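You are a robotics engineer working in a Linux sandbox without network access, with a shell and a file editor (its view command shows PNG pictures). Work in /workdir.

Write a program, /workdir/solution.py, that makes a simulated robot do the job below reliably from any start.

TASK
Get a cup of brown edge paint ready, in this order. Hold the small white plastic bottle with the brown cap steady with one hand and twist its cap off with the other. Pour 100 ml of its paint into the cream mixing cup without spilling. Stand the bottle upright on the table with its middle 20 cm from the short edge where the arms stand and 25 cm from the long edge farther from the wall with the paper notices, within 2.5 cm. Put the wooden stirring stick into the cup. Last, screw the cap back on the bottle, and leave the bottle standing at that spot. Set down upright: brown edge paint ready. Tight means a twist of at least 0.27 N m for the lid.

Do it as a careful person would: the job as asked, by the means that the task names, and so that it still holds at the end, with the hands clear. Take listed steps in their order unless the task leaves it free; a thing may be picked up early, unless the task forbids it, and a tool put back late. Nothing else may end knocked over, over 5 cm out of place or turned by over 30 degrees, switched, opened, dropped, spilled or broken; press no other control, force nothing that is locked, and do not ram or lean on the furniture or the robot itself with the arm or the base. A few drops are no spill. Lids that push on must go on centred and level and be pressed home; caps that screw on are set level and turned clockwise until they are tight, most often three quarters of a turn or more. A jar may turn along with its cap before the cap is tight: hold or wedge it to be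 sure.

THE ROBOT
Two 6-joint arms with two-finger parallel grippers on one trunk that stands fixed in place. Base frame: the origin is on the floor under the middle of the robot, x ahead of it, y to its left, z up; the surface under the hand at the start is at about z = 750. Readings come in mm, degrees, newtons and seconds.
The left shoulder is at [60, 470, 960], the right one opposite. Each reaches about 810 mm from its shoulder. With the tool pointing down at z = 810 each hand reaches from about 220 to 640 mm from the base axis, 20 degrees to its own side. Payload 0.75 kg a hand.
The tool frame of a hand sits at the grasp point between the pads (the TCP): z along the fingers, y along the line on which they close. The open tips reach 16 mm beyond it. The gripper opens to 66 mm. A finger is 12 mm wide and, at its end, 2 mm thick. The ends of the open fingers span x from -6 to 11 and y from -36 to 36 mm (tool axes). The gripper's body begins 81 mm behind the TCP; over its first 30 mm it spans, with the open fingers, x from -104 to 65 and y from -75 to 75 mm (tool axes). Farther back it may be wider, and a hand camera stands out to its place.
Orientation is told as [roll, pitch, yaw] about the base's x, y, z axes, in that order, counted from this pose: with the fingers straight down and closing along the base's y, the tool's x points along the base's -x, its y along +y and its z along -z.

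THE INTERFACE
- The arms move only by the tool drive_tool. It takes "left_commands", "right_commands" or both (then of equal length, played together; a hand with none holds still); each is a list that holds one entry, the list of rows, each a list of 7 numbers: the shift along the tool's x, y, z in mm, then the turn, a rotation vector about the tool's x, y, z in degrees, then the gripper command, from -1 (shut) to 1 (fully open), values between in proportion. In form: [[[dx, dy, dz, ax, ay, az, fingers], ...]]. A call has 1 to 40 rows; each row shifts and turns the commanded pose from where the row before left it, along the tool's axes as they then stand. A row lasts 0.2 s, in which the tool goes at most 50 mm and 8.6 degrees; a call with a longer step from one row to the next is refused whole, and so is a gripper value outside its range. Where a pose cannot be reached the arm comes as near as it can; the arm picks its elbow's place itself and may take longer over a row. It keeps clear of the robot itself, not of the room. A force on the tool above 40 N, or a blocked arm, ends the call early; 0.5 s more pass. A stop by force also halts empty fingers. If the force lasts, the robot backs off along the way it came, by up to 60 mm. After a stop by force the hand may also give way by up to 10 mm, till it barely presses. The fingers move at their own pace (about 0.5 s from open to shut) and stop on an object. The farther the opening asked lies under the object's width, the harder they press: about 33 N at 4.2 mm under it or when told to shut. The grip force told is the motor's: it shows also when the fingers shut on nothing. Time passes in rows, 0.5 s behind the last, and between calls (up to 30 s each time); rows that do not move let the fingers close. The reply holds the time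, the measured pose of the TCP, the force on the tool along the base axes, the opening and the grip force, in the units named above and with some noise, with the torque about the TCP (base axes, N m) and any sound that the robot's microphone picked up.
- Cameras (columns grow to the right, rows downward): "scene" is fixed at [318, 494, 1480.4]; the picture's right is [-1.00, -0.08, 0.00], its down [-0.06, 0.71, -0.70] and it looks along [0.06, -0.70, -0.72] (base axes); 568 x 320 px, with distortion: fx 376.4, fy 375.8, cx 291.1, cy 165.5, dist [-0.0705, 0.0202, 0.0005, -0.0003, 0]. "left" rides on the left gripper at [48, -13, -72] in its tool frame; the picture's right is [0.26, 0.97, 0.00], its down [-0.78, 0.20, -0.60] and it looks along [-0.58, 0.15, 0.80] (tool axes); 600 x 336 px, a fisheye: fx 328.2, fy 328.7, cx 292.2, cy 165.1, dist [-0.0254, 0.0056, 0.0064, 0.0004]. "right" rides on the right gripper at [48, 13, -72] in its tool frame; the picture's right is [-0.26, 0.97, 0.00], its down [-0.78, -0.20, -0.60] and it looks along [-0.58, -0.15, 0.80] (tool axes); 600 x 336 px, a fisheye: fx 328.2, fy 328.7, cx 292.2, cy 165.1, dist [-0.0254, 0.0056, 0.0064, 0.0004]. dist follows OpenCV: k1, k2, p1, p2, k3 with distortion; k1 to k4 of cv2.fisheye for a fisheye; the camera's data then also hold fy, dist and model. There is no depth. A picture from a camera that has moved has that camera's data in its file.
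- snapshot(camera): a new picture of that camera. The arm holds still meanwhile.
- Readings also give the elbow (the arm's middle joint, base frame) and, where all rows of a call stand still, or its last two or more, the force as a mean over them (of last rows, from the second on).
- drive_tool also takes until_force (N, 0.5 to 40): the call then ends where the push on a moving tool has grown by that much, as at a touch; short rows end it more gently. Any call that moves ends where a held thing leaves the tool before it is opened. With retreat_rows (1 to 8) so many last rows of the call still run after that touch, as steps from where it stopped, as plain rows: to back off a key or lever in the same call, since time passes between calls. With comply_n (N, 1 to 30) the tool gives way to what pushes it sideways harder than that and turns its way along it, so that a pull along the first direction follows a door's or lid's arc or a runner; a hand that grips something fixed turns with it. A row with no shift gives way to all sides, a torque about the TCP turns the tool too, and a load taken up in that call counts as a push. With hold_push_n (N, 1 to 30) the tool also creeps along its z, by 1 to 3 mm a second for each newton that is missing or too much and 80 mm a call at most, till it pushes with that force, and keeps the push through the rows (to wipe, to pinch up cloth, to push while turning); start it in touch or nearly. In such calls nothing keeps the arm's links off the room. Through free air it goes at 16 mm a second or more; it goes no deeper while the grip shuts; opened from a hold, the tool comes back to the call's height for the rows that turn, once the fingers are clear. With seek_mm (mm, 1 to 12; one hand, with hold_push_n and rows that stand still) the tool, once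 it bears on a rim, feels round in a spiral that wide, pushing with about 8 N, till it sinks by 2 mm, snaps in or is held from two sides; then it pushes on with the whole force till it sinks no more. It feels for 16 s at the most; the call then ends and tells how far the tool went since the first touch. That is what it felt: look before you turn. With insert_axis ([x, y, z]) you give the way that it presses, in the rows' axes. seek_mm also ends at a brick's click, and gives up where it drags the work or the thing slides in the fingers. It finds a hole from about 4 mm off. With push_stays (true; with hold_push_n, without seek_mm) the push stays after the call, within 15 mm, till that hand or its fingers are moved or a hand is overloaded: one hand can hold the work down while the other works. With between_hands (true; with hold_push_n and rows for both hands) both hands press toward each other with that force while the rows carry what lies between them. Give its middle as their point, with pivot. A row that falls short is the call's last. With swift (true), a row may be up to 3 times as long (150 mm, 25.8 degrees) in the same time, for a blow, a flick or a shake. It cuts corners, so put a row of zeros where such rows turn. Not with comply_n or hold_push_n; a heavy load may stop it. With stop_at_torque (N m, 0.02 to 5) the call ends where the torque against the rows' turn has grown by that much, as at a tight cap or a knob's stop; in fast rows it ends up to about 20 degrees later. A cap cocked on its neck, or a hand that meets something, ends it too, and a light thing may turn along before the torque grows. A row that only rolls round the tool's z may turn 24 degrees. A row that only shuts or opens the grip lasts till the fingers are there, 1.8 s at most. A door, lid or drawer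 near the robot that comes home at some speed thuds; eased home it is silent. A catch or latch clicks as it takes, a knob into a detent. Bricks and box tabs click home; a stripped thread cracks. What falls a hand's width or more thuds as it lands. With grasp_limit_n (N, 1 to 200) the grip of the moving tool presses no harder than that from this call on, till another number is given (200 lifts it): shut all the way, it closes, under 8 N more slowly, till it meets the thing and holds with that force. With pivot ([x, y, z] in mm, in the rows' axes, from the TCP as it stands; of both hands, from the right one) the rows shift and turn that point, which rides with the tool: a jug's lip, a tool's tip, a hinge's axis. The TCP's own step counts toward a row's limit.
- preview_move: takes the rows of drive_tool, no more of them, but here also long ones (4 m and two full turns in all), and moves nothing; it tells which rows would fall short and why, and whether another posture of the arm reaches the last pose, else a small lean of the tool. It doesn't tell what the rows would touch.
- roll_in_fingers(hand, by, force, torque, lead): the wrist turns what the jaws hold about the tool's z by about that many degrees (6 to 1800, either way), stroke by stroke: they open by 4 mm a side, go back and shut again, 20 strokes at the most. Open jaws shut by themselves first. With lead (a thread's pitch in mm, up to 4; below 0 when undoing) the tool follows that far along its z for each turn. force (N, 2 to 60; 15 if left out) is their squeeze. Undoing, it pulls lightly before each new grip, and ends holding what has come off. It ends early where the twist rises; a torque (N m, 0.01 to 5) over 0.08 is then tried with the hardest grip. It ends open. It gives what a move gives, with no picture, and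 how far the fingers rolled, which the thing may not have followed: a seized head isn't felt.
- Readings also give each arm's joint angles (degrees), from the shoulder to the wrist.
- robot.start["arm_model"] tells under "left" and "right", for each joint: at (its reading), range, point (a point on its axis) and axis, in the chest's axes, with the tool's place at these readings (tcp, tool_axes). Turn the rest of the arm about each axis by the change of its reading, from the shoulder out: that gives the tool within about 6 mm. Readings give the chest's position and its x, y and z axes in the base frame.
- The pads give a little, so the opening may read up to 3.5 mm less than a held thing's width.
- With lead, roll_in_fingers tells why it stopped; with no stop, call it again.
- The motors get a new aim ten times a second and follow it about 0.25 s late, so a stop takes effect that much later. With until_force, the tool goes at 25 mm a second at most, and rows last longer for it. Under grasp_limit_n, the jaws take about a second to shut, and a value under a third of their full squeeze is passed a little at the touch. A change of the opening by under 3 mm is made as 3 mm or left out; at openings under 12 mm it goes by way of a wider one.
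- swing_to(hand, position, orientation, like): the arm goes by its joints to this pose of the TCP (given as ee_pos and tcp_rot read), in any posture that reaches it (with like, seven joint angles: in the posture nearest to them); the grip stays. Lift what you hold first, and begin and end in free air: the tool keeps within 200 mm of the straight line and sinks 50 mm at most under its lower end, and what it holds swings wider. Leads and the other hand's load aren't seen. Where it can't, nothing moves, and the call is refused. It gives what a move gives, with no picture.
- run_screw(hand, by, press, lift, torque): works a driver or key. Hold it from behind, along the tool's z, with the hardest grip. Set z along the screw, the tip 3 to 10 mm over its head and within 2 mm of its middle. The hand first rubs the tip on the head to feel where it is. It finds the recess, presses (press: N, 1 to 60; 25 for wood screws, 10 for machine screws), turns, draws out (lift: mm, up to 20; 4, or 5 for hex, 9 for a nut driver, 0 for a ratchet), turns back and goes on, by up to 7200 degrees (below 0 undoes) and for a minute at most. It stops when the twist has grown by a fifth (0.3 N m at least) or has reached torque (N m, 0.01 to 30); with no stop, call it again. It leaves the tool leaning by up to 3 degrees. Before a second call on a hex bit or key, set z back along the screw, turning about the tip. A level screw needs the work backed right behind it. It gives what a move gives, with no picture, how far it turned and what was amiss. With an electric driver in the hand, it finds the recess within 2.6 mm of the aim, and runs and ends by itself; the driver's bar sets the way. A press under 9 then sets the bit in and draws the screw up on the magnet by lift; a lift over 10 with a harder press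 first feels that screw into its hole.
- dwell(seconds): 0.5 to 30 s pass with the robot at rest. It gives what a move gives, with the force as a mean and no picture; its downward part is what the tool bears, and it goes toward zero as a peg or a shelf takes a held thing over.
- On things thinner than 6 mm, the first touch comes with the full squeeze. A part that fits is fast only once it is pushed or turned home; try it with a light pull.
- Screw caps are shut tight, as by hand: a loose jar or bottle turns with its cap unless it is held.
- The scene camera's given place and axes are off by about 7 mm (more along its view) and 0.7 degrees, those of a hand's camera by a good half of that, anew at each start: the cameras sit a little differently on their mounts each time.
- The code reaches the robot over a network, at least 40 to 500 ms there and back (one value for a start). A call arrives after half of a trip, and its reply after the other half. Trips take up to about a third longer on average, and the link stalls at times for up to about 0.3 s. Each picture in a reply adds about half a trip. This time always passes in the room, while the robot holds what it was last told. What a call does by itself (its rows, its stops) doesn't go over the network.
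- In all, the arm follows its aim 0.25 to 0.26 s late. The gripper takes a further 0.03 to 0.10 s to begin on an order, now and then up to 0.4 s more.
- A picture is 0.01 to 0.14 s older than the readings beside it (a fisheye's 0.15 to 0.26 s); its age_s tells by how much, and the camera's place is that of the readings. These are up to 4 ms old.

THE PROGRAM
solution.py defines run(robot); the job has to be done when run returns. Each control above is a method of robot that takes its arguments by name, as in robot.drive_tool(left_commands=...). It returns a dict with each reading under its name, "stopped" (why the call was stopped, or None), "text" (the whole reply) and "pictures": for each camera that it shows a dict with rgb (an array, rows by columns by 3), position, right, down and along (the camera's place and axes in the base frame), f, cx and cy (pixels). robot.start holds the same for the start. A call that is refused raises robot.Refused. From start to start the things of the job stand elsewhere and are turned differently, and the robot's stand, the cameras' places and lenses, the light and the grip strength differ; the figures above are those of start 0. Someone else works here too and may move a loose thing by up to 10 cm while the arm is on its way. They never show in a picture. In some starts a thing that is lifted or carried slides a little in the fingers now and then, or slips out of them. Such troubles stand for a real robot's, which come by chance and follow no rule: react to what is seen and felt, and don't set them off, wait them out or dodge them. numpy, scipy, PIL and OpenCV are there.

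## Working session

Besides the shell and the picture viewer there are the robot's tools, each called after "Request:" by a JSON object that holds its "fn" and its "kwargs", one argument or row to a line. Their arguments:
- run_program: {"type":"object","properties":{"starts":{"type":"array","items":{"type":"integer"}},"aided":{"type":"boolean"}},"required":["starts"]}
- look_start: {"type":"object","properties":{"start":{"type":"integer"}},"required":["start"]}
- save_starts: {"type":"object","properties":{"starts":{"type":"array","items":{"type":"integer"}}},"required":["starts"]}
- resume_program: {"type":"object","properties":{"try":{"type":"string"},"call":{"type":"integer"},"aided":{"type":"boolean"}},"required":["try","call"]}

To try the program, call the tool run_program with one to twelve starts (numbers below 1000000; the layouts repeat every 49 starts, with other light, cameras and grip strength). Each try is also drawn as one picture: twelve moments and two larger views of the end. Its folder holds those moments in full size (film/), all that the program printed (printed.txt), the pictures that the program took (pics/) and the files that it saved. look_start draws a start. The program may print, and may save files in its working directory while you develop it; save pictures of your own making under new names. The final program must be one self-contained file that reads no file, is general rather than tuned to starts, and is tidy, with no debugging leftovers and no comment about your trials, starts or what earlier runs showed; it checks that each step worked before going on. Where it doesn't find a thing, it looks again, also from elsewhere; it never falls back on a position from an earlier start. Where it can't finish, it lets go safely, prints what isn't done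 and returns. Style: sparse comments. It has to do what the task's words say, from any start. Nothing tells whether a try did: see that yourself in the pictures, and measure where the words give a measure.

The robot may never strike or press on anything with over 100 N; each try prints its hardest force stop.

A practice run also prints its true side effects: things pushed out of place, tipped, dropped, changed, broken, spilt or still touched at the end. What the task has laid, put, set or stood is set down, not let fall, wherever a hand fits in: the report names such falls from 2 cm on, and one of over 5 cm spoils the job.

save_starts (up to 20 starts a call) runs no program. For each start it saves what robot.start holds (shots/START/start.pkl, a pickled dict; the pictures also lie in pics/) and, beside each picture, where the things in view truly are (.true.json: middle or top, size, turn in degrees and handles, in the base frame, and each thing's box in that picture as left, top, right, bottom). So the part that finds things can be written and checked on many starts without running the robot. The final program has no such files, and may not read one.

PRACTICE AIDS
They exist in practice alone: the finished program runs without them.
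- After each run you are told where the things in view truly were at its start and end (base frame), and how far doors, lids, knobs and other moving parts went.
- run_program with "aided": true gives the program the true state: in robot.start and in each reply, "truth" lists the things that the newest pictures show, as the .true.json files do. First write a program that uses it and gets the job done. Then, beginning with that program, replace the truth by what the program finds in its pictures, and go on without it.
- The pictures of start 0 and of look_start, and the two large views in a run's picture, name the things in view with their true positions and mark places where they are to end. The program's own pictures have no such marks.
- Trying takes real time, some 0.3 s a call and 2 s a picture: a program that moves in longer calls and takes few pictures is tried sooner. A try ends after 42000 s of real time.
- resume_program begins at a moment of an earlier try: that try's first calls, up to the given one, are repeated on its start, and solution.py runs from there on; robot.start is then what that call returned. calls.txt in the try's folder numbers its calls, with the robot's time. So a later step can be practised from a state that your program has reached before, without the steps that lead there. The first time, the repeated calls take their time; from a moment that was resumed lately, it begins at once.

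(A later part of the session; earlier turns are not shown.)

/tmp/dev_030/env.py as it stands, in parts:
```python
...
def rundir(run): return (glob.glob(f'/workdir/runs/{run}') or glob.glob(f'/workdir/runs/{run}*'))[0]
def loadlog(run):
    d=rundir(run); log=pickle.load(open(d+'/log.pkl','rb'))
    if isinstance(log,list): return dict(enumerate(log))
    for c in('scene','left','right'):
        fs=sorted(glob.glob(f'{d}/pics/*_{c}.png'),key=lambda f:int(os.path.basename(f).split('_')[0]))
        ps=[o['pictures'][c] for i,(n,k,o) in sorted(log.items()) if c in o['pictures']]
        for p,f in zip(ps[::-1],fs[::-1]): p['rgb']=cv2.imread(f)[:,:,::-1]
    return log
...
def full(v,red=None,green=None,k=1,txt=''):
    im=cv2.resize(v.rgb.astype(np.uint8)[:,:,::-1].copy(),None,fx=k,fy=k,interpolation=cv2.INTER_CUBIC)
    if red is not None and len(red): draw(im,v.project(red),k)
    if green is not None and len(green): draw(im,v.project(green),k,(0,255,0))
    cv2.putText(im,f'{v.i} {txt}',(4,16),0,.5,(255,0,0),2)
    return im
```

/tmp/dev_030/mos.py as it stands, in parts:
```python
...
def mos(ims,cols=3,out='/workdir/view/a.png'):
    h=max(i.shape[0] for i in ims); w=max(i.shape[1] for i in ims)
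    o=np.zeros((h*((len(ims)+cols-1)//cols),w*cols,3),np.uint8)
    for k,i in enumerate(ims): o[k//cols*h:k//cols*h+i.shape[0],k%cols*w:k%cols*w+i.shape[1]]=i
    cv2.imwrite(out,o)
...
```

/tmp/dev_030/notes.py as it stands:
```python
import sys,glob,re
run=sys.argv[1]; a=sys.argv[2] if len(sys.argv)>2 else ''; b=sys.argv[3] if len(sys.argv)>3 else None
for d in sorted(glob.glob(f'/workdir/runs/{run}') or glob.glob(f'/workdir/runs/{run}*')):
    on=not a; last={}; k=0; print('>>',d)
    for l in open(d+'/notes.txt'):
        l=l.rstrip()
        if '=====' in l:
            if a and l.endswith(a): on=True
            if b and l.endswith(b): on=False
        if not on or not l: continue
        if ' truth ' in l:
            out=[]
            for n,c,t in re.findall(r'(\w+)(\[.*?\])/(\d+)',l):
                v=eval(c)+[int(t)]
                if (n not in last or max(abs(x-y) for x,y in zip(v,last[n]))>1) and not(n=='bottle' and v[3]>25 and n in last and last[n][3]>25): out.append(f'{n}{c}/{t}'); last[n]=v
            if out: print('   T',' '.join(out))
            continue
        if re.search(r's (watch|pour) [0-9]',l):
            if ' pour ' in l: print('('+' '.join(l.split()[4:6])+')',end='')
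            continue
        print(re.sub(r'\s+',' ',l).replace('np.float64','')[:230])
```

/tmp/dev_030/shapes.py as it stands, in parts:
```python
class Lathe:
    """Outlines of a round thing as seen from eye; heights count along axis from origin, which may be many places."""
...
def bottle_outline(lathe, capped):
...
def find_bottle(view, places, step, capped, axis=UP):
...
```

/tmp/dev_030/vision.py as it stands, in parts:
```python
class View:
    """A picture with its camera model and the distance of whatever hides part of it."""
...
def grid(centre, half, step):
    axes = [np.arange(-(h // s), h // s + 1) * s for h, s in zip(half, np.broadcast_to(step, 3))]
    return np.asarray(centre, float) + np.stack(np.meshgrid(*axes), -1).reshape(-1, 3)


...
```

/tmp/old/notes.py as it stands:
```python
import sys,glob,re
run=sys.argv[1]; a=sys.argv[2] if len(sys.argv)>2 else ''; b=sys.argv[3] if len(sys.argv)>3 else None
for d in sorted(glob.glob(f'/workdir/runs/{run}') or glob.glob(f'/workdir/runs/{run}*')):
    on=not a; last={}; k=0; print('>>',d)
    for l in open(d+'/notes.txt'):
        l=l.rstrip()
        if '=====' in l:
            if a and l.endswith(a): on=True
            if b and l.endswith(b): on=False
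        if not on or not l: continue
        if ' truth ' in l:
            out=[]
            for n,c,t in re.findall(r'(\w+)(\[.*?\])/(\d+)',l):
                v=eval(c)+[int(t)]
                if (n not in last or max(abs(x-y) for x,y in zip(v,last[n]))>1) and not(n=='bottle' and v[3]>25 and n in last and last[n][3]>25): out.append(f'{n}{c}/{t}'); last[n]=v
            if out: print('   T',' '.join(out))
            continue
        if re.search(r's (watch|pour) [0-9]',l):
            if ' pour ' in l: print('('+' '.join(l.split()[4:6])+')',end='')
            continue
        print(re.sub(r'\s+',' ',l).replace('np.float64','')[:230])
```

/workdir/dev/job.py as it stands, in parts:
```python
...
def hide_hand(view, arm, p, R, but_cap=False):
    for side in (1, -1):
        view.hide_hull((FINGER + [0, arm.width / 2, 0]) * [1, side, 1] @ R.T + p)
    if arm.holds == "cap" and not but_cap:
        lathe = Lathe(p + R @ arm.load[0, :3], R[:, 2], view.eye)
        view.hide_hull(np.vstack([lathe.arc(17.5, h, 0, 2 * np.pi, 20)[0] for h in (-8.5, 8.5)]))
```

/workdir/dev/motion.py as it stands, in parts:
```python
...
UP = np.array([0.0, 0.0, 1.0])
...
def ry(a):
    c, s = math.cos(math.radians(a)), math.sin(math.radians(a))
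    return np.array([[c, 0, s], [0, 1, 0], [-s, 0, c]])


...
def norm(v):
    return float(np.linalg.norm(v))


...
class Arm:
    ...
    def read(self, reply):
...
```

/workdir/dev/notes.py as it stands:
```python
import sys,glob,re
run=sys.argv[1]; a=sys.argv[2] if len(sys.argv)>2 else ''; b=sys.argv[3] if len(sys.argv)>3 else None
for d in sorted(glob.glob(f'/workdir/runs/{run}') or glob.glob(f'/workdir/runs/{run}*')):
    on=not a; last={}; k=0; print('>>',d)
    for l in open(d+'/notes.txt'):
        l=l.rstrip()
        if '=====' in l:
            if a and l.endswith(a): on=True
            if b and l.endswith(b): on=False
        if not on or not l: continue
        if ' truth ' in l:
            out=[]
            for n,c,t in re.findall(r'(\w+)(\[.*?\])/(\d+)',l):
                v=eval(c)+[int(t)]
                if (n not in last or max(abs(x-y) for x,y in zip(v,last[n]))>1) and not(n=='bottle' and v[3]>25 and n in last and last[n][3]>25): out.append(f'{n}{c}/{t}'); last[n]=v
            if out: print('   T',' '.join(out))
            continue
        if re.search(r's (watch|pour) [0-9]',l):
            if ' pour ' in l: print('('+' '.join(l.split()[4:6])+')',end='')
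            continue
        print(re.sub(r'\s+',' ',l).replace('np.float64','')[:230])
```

```bash
cd /workdir; python dev/notes.py 032_start4936 put_stick_in | grep -v " learn .*True" | grep -v "^ \(File\|self\|~\|raise\|step\|path\|\^\)" | cut -c1-140 | head -50
```

```text
>> /workdir/runs/032_start4936
#203 306s ===== put_stick_in
   T bottle[455, -139, 824]/0 cup[492, 25, 795]/0 stick[296, -141, 752]/0 lid[229, -443, 1001]/6
#204 306s plan look 12 gap 50 [ -79. 19. 83. -132. -49. -17.]
#209 326s stick [ 296.4 -138.98 51.46]
#209 326s plan the stick 50 gap 21 (180, 0, 45)
#212 335s stick True [ 279.34 -165.38 51.59] [0.16 0.78]
#213 336s TROUBLE Traceback (most recent call last):
<run_path>.Stuck: the left hand finds no clear way to the stick
   T lid[228, -440, 996]/6
#220 349s stick [ 296.86 -141.48 52.26]
#220 349s plan the stick 48 gap 21 (180, 0, 45)
#223 358s stick True [ 282.12 -161.21 51.53] [0.14 0.64]
   T stick[328, -185, 752]/0
#230 366s stick True [ 351.84 -158.97 50.98] [0.22 0.63]
#230 366s TROUBLE Traceback (most recent call last):
 if self.pinch_stick(grasp[2]):
<run_path>.Stuck: the left hand cannot reach [ 392. -110. 777.]
   T lid[228, -443, 999]/6
#237 379s stick [ 328.68 -186.08 51.43]
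#238 380s TROUBLE Traceback (most recent call last):
<run_path>.Stuck: the left hand finds no clear way to the stick
   T lid[228, -444, 997]/6
#244 385s stick [ 328.78 -186.06 51.44]
#245 387s TROUBLE Traceback (most recent call last):
<run_path>.Stuck: the left hand finds no clear way to the stick
#245 387s ===== give_up
#252 394s plan a free place 6 gap 38 [ 38. 31. 108. 3. 42. -153.]
#255 404s down 12 [ -0.2 -1.9 -12.7] [2. 1. 4.]
#256 406s down 15 [ 1.1 -1.1 -14.9] [-6. -6. 5.]
#257 407s down 18 [ -1.2 -1.1 -19.5] [2. 2. 5.]
#258 408s down 21 [ -0.3 -0.8 -19.5] [-12. -12. 9.]
#259 410s down 24 [ -0.3 -0.9 -19.6] [-3. -3. 17.]
#264 419s cpu 17.08
```

```bash
cd /workdir; python dev/notes.py 032_start4928 uncap pour | grep -v " learn .*True" | grep -v "^ \(File\|self\|~\|raise\|step\|path\|\^\)" | cut -c1-130 | head -44; python dev/notes.py 032_start4925 stand_bottle put_stick_in | grep -v " learn .*True" | cut -c1-130
```

```text
>> /workdir/runs/032_start4928
#26 62s ===== uncap
   T bottle[523, -122, 824]/0 cup[452, 20, 795]/0 stick[283, -12, 752]/0
#27 62s plan the cap 18 gap 40 [36. 39. 62. 0. 66. -1.]
   T lid[523, -122, 893]/0
#29 69s sight right [ 525.99 -119.06 895.83] [0.82 0.15] 0.87 tool [-25.24 -1.9 69.64] dq [ 0.6 0.1 -0.1 -0.2 -2.3 0.9]
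#35 74s sight right [ 526.89 -118.41 898.56] [ 0.18 -0.26] 0.82 tool [-15.85 -0.36 31.29] dq [ 0.6 0.2 -0.1 -0.2 -2.3 0.9]
#43 82s sight right [ 526.84 -118.44 898.36] [-0.09 -0.29] 0.72 tool [-0.32 0.22 2.34] dq [ 0.6 0.2 -0.2 -0.2 -2.2 0.9]
#51 88s sight right [ 526.79 -118.48 898.33] [-0.11 -0.2 ] 0.77 tool [-0.61 -1.03 2.99] dq [ 0.6 0.2 -0.2 -0.2 -2.2 0.9]
#59 94s sight right [ 526.82 -118.64 898.14] [-0.07 -0.2 ] 0.76 tool [-2.04 0.18 1.47] dq [ 0.6 0.2 -0.2 -0.2 -2.1 0.8]
#61 97s closed right 32.4
#62 97s plan carry the bottle 7 gap 40 [41. 20. 91. -1. 55. 5.]
#63 100s STOPPED drive_tool stopped in row 7 (right hand): the held thing left the tool; the commanded pose is now the measured on
#63 100s TROUBLE 1462, in uncap
<run_path>.Stuck: the right hand was stopped: stopped in row 7 (right hand): the held thing left the tool; the commanded pose is n
   T bottle[501, -127, 824]/0
#72 114s learn scene bottle False [23. 5.2 0. -0.3 0.5] 29.7
#73 114s plan the cap 12 gap 40 [ 37. 48. 45. 0. 89. -13.]
   T lid[501, -127, 893]/0
#75 119s sight right [ 504.6 -123.03 899.33] [ 0.05 -0.38] 0.98 tool [-4.79 -3.3 71.49] dq [ 0.6 0.3 -0.3 -0.2 -2.1 0.8]
#83 127s sight right [ 504.26 -124.1 899.21] [ 0.06 -0.25] 0.95 tool [ 1.26 -0.58 36.36] dq [ 0.6 0.4 -0.3 -0.2 -2.1 0.8]
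#91 134s sight right [ 504.32 -123.96 898.74] [ 0.24 -0.16] 0.89 tool [-2.87 -0.68 -1.37] dq [ 0.6 0.4 -0.4 -0.3 -2.1 0.8]
#99 140s sight right [ 504.66 -123.68 898.21] [ 0.2 -0.15] 0.85 tool [-0.91 -1.17 0.42] dq [ 0.6 0.4 -0.4 -0.3 -2.1 0.8]
#107 146s sight right [ 504.66 -123.75 898.18] [ 0.12 -0.16] 0.88 tool [-1.51 -0.43 -0.13] dq [ 0.6 0.4 -0.4 -0.3 -2.1 0.8]
#108 149s plan the cap 8 gap 40 [ 37. 48. 45. 0. 89. -45.]
#110 151s sight right [ 505.63 -124.12 900.05] [ 0.06 -0.37] 0.96 tool [-0.26 -0.88 70.54] dq [ 0.6 0.5 -0.6 -0.3 -1.9 0.8]
#113 154s sight right [ 504.94 -124.47 899.1 ] [ 0.08 -0.47] 0.96 tool [ 0.82 1.03 36.98] dq [ 0.6 0.5 -0.6 -0.3 -1.9 0.8]
#116 157s sight right [ 505.02 -124.05 897.96] [ 0.07 -0.37] 0.87 tool [-0.05 0.23 1.49] dq [ 0.6 0.5 -0.6 -0.3 -1.9 0.8]
#118 159s closed right 31.9
#119 159s plan carry the bottle 5 gap 40 [ 39. 31. 72. 0. 79. -15.]
   T bottle[441, -151, 825]/2 lid[439, -151, 894]/1
#123 166s down 20 [3. 2.4 0.3] [13. 9. 25.]
   T bottle[443, -152, 824]/0 lid[443, -152, 893]/0
#128 172s sight right [ 447.68 -149.38 899.46] [-0.17 -0.25] 0.97 tool [-4.74 -6.76 63.37] dq [ 0.6 0.5 -0.5 -0.3 -1.9 0.8]
#130 178s plan the bottle 67 gap 29 [-65. 66. 53. -69. -31. 54.]
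#134 188s sight left [ 449.79 -151.33 898.01] [ 1.43 -2.03] 0.66 tool [-72.37 2.03 76.29] dq [-0.6 0.3 -0.1 2.6 -0.7 0.8]
#142 195s sight left [ 447.14 -149.22 899.4 ] [ 0.41 -0.64] 0.71 tool [-79.27 1.82 26.3 ] dq [-0.5 0.4 -0.2 2.6 -0.6 0.7]
#149 201s sight left [ 445.72 -147.32 898.02] [-0.02 0.12] 0.67 tool [-76.2 -0.31 3.17] dq [-0.5 0.4 -0.2 2.6 -0.5 0.8]
#157 210s closed left 51.7
   T bottle[444, -150, 824]/0 lid[444, -150, 893]/0
#158 210s plan the cap 15 gap 40 [ 39. 32. 73. 0. 77. 159.]
#160 217s sight right [ 449.36 -145.06 899.17] [1. 1.05] 0.86 tool [ 0.85 2.9 82.22] dq [ 0.7 0.5 -0.5 -0.3 -2. 0.8]
#165 222s sight right [ 449.83 -144.62 898.87] [0.81 0.69] 0.89 tool [-0.19 -0.01 37.49] dq [ 0.7 0.5 -0.4 -0.3 -2.1 0.9]
#173 229s sight right [ 449.73 -145.07 897.72] [0.45 0.02] 0.83 tool [ 0.96 -0.09 0.95] dq [ 0.7 0.5 -0.4 -0.3 -2.2 0.9]
>> /workdir/runs/032_start4925
#172 307s ===== stand_bottle
   T bottle[353, -46, 850]/7 cup[414, 16, 795]/0 stick[311, -10, 752]/0 lid[225, -433, 997]/8
#174 312s plan carry the bottle 64 gap 37 [-72. 63. 57. -81. -46. 59.]
   T bottle[412, -144, 826]/7 lid[223, -434, 996]/8
#182 328s down 20 [ 3.1 -5.7 1.4] [-5. 19. 19.]
   T bottle[419, -153, 824]/0
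#187 335s sight left [ 420.72 -148.84 898.84] [-0.4 0.22] 0.74 tool [-51.12 -1.03 89.17] dq [ 0. -0.2 0.3 1.1 -0.4 2.2]
#187 335s spot [ 406.19 -136.04 898. ] [ 420.72 -148.84 898.84]
#188 337s plan the bottle 69 gap 30 [-70. 68. 51. -79. -40. 60.]
#190 339s sight left [ 420.67 -148.63 898.98] [ 0.58 -0.35] 0.79 tool [-69.99 -2.32 70.95] dq [-0. -0.1 0.3 1.1 -0.4 2.1]
#198 349s sight left [ 421.25 -149.2 898.26] [ 0.93 -0.43] 0.88 tool [-75.12 -0.48 31.58] dq [-0. -0.1 0.3 1.1 -0.4 2.1]
#205 359s sight left [ 420.73 -149.58 898.39] [ 0.35 -0.11] 0.87 tool [-78.46 0.56 5.52] dq [-0. -0.1 0.2 1.1 -0.4 2.1]
#213 371s closed left 52.1
#214 371s plan carry the bottle 44 gap 36 [-72. 63. 57. -81. -46. 59.]
   T bottle[404, -141, 839]/0
#220 381s down 20 [ -0.2 -2. -14.3] [-8. 24. 11.]
   T bottle[404, -142, 824]/0
#225 389s sight left [ 405.48 -139.47 898.38] [ 0.47 -0.17] 0.77 tool [-67.85 -1.96 68.9 ] dq [-0. -0.1 0.2 1.1 -0.4 2.1]
#225 389s spot [ 405.85 -136.59 898. ] [ 405.48 -139.47 898.38]
```

```bash
cd /workdir; cat > dev/q8.py <<'E'
PARTS=['motion']; exec(open('/workdir/dev/env.py').read())
import io
class Rb: pass
class U(pickle.Unpickler):
    def find_class(s,m,n): return (lambda *a:None) if 'run_path' in m else super().find_class(m,n)
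d=rundir(sys.argv[1]); log=pickle.load(open(d+'/log.pkl','rb')); marks=pickle.load(open(d+'/marks.pkl','rb'))
st=U(io.BytesIO(list(marks.values())[-1])).load()[1]
r=Rb(); r.start=log[0][2]; arms={h:Arm(r,h) for h in('left','right')}
for a,s in zip(arms.values(),st): a.offset=s['offset']
name,h=sys.argv[4],sys.argv[5]; prev=None
for i,(n,k,o) in sorted(log.items()):
    if 'left_ee_pos' in o:
        for a in arms.values(): a.read(o)
        clock=o['clock']
    if int(sys.argv[2])<=i<=int(sys.argv[3]) and o['pictures']:
        T={t['name'].split()[-1]:t for t in o.get('truth',[])}; a=arms[h]
        if name in T:
            t=T[name]; print(i,clock,k.get('camera'),'rel',((np.array(t['centre'])-a.p)@a.R).round(),'tilt',t.get('tilt'),'hand tilt',round(math.degrees(math.acos(np.clip((a.R@st[h=="right"].get('up',UP))[2],-1,1)))),'w',a.width,'cup',T.get('cup',{}).get('centre'))
E
python dev/q8.py 032_start4925 75 182 bottle left | awk 'NR<12 || NR%3==0'; grep -h "cup from lip\| watch\|poured" runs/032_start4925/notes.txt | sed 's/\s\+/ /g' | cut -c1-90 | awk 'NR<8 || NR%5==0'
```

```text
77 163.6 right rel [ 2. -4.  1.] tilt 0 hand tilt 0 w 52.3 cup [409.0, 17.0, 795.0]
85 173.1 right rel [ 2. -4.  1.] tilt 0 hand tilt 0 w 52.3 cup [409.0, 17.0, 795.0]
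91 180.3 right rel [ 2. -4.  1.] tilt 0 hand tilt 0 w 52.3 cup [409.0, 17.0, 795.0]
99 200.9 right rel [ 2. -4.  1.] tilt 0 hand tilt 1 w 52.3 cup [409.0, 17.0, 795.0]
100 200.9 scene rel [ 2. -4.  1.] tilt 0 hand tilt 1 w 52.3 cup [409.0, 17.0, 795.0]
104 215.6 right rel [ 2. -3.  1.] tilt 0 hand tilt 1 w 52.3 cup [409.0, 17.0, 795.0]
106 220.6 left rel [17. -3. 11.] tilt 8 hand tilt 0 w 53.0 cup [409.0, 17.0, 795.0]
108 224.4 right rel [18. -3. 11.] tilt 33 hand tilt 30 w 53.0 cup [409.0, 17.0, 795.0]
112 230.0 right rel [18. -2. 12.] tilt 48 hand tilt 46 w 53.0 cup [409.0, 17.0, 795.0]
118 238.1 right rel [18. -2. 12.] tilt 55 hand tilt 53 w 53.0 cup [409.0, 17.0, 795.0]
120 240.6 right rel [18. -1. 12.] tilt 58 hand tilt 55 w 53.0 cup [409.0, 17.0, 795.0]
122 243.1 right rel [18. -2. 13.] tilt 61 hand tilt 58 w 53.0 cup [409.0, 17.0, 795.0]
128 250.8 right rel [18. -1. 12.] tilt 70 hand tilt 67 w 53.0 cup [409.0, 17.0, 795.0]
134 258.3 right rel [19. -1. 12.] tilt 77 hand tilt 75 w 53.0 cup [409.0, 17.0, 795.0]
140 264.8 right rel [19.  0. 13.] tilt 82 hand tilt 79 w 53.0 cup [409.0, 17.0, 795.0]
146 271.1 right rel [19.  1. 13.] tilt 85 hand tilt 83 w 52.9 cup [409.0, 17.0, 795.0]
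152 277.5 right rel [18. -0. 13.] tilt 88 hand tilt 86 w 52.8 cup [413.0, 16.0, 795.0]
158 283.9 right rel [18.  0. 13.] tilt 90 hand tilt 88 w 52.8 cup [414.0, 16.0, 795.0]
164 290.3 right rel [19.  0. 12.] tilt 91 hand tilt 89 w 52.8 cup [414.0, 16.0, 795.0]
170 299.6 right rel [19. -1. 12.] tilt 69 hand tilt 67 w 52.7 cup [414.0, 16.0, 795.0]
181 324.5 left rel [17. -4. 10.] tilt 7 hand tilt 0 w 52.2 cup [414.0, 16.0, 795.0]
#108 224s watch 0 [ 0.1 0.3 -0.4] 1.0 0.6 [ 0.01 32. ]
#108 224s cup from lip [-6.45 2.46 7.65]
#112 230s watch 0 [-0. 0.3 -0.4] 1.0 None [ 0. 36.]
#118 238s watch 0 [ 0. 0.2 -0.6] 0.99 None [ 0.01 34. ]
#120 241s watch 0 [-0. 0.2 -0.5] 1.0 None [ 0.01 34. ]
#122 243s watch 0 [-0.2 0.2 -0.6] 1.0 0.61 [ 0. 34.]
#124 246s watch 0 [ 0. 0.3 -0.7] 0.99 None [ 0. 34.]
#130 254s watch 0 [-0. 0.2 -0.5] 0.99 0.68 [ 0. 34.]
#140 265s watch 0 [-0.2 -0. -0.3] 0.95 0.76 [ 0.36 34. ]
#150 276s watch 0 [ 3.2 -0.5 0.1] 0.92 0.63 [ 0.52 36. ]
#160 286s watch 0 [ 4.5 -0.9 0.1] 0.95 None [ 0.54 36. ]
#170 300s watch 0 [ 4.7 -0.4 -0.5] 0.96 0.75 [ 0.68 36. ]
```

View /workdir/runs/032_start4925/film.png

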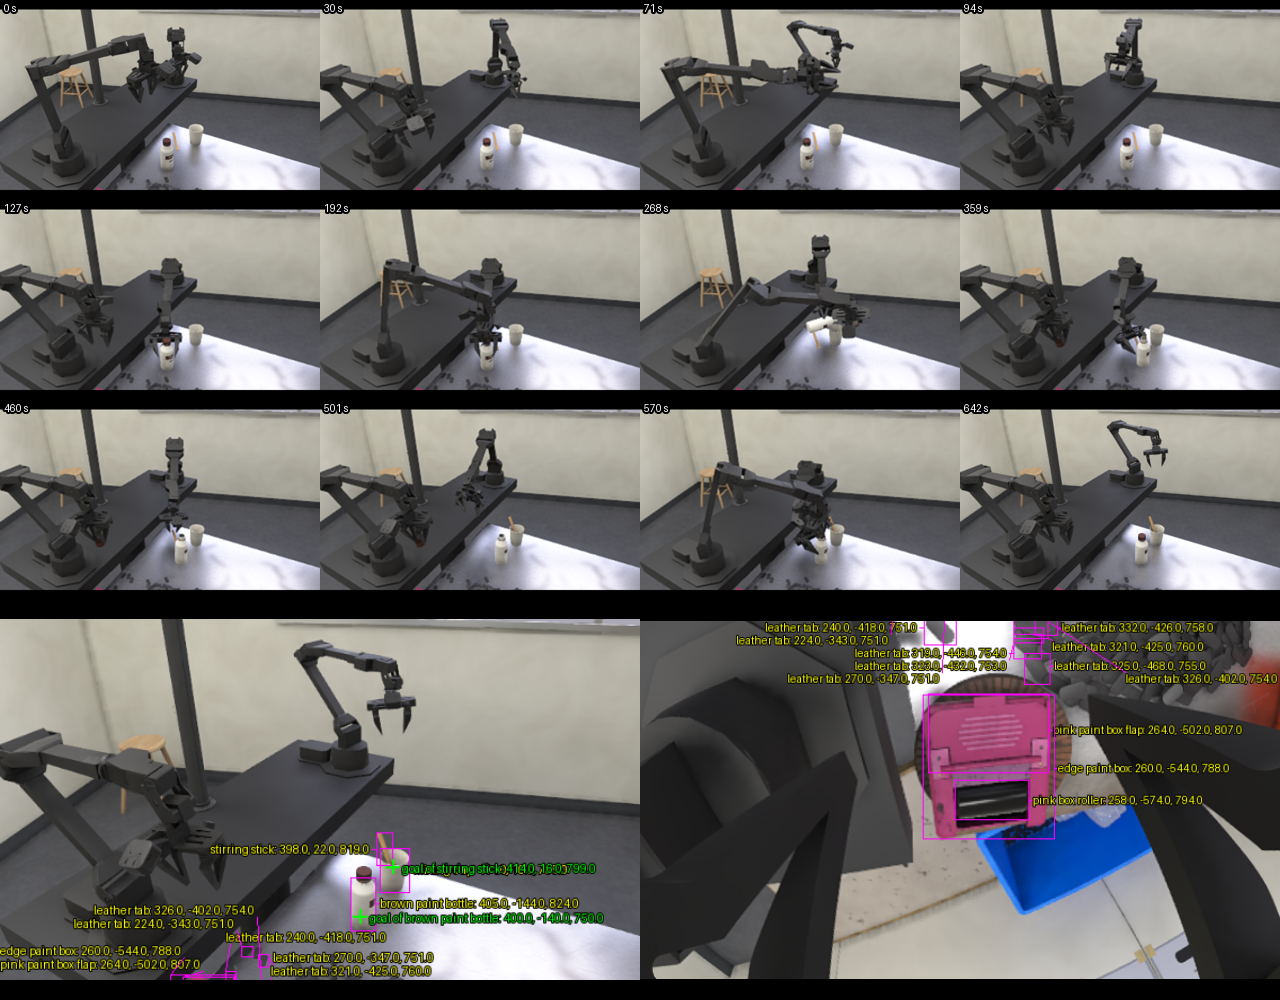

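```bash
cd /workdir; python dev/notes.py 032_start4925 uncap stand_bottle | grep "T .*stick\|closed" | cut -c1-150; cat > dev/q9.py <<'E'
PARTS=['motion']; exec(open('/workdir/dev/env.py').read())
log=loadlog(sys.argv[1]); ims=[]
for i in map(int,sys.argv[2:]):
    while not log[i][2]['pictures']: i+=1
    im=list(log[i][2]['pictures'].values())[0]['rgb'][:,:,::-1].copy(); cv2.putText(im,str(i),(4,16),0,.5,(255,0,0),2); ims.append(cv2.resize(im,(600,336)))
mos(ims,3)
E
python dev/q9.py 032_start4925 74 106 181 108 118 152
```

```text
   T bottle[363, -204, 824]/0 cup[409, 17, 795]/0 stick[314, -23, 752]/0 lid[363, -204, 893]/0
#58 132s closed left 52.3
   T bottle[336, -46, 837]/8 stick[311, -10, 752]/0
```

View /workdir/view/a.png

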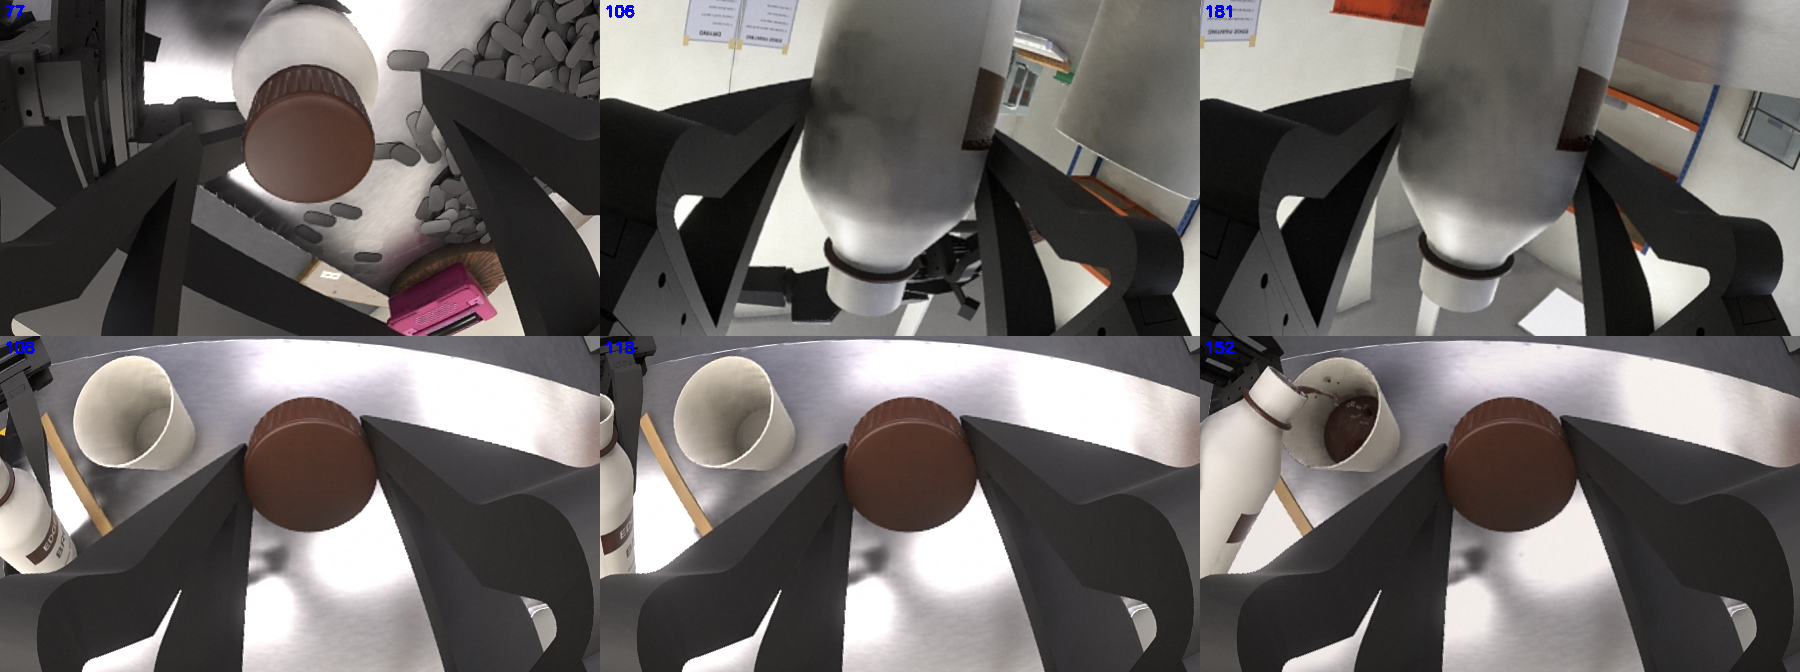

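```bash
cd /workdir; cat > dev/q10.py <<'E'
PARTS=['motion','body','vision','shapes','plan','job']; exec(open('/workdir/dev/env.py').read())
import io,time
class Rb: pass
class U(pickle.Unpickler):
    def find_class(s,m,n): return (lambda *a:None) if 'run_path' in m else super().find_class(m,n)
def held(run,hand='left',widths=(45,58)):
    d=rundir(run); log=loadlog(run); marks=pickle.load(open(d+'/marks.pkl','rb'))
    S=[U(io.BytesIO(m)).load() for m in marks.values()]; st=S[-1][1]
    r=Rb(); r.start=log[0][2]; arms={h:Arm(r,h) for h in('left','right')}
    for a,s in zip(arms.values(),st): a.offset=s['offset']; a.camera=s['camera']
    a=arms[hand]
    for i,(n,k,o) in sorted(log.items()):
        if 'left_ee_pos' in o:
            last=o
            for b in arms.values(): b.read(o)
        if n=='snapshot' and k['camera']==hand and widths[0]<a.width<widths[1] and last[hand+'_gripper_force']>10:
            v=View(o['pictures'][hand],hand); v.eye,v.R=a.camera; hide_hand(v,a,np.zeros(3),np.eye(3)); v.i=i
            yield v,a,{t['name'].split()[-1]:t for t in o.get('truth',[])}
def in_hand(view,mouth,up,capped):
    best=None
    for turn in(0,-8,8):
        axis=ry(turn)@up
        found=find_bottle(view,grid(mouth+(axis-up)*72,[21,2,15],[3,2,3]),3,capped,axis)
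        if found and (not best or found.share>best.share): best=found
    return best
if __name__=='__main__':
  ims=[]
  for run in sys.argv[1:]:
    ref=None
    for v,a,T in held(run):
        if 'bottle' not in T: continue
        c=(np.array(T['bottle']['centre'])-a.p)@a.R
        capped='lid' in T and norm(np.array(T['lid']['centre'])-T['bottle']['centre'])<78
        up=UP@a.R; m0=72*up-2*np.array([0,0,-1.]); t0=time.time()
        f=in_hand(v,m0,up,capped)
        print(run[4:],v.i,int(capped),'true',c.round(),T['bottle'].get('tilt'),'| fit',f and ((f.place-74*f.axis).round(),round(math.degrees(math.asin(np.cross(up,f.axis)[1]))),round(math.degrees(math.asin(f.axis[1]-up[1]))),round(f.share,2)),round(time.time()-t0,1))
        if len(ims)<6: ims.append(full(v,f and bottle_outline(Lathe(f.place,f.axis,v.eye),capped)[0]))
  mos(ims,3)
E
OMP_NUM_THREADS=1 python dev/q10.py 032_start4925 032_start4928 032_start4909 032_start4933 | sed 's/array//;s/np.float64//' | cut -c1-130
```

```text
start4925 59 1 true [ 2. -4.  0.] 0 | fit (([-7., -0.,  8.]), -7, 1, (0.62)) 0.2
start4925 106 0 true [17. -3. 11.] 8 | fit (([14.,  0., 11.]), -7, 2, (0.74)) 0.2
start4925 181 0 true [17. -4. 10.] 7 | fit (([16.,  0., 11.]), -6, 0, (0.7)) 0.2
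start4925 214 0 true [ 2. -4. -2.] 0 | fit (([ 1.,  0., -1.]), 0, 0, (0.78)) 0.2
start4925 219 0 true [ 1. -4. -2.] 0 | fit (([ 0.,  0., -1.]), 0, 0, (0.81)) 0.2
start4925 308 0 true [ 1. -4. -1.] 0 | fit (([-0.,  0., -0.]), 0, 0, (0.78)) 0.2
start4928 158 1 true [ 2. -6. -2.] 0 | fit None 0.2
start4928 203 0 true [ 2. -5. -2.] 0 | fit None 0.3
start4928 292 0 true [ 3. -5. -3.] 0 | fit None 0.2
start4928 347 0 true [ 2. -6. -2.] 0 | fit (([-5., -0.,  1.]), 0, 1, (0.5)) 0.2
start4909 53 1 true [ 0. -3.  3.] 0 | fit (([-13.,   2.,   6.]), -3, 0, (0.66)) 0.2
start4909 98 0 true [ 0. -3.  3.] 1 | fit (([-2.,  0., -1.]), 0, 0, (0.69)) 0.2
start4909 186 0 true [ 0. -2.  4.] 0 | fit (([-2.,  1., -1.]), 0, 0, (0.65)) 0.2
start4909 266 0 true [ 4. -4.  2.] 0 | fit (([ 2.,  0., -2.]), 0, 0, (0.65)) 0.2
start4933 128 1 true [2. 6. 3.] 0 | fit None 0.2
start4933 168 0 true [2. 5. 3.] 1 | fit None 0.2
start4933 255 0 true [ 1. -1.  5.] 0 | fit None 0.2
start4933 326 0 true [-8. -1.  6.] 0 | fit None 0.2
```

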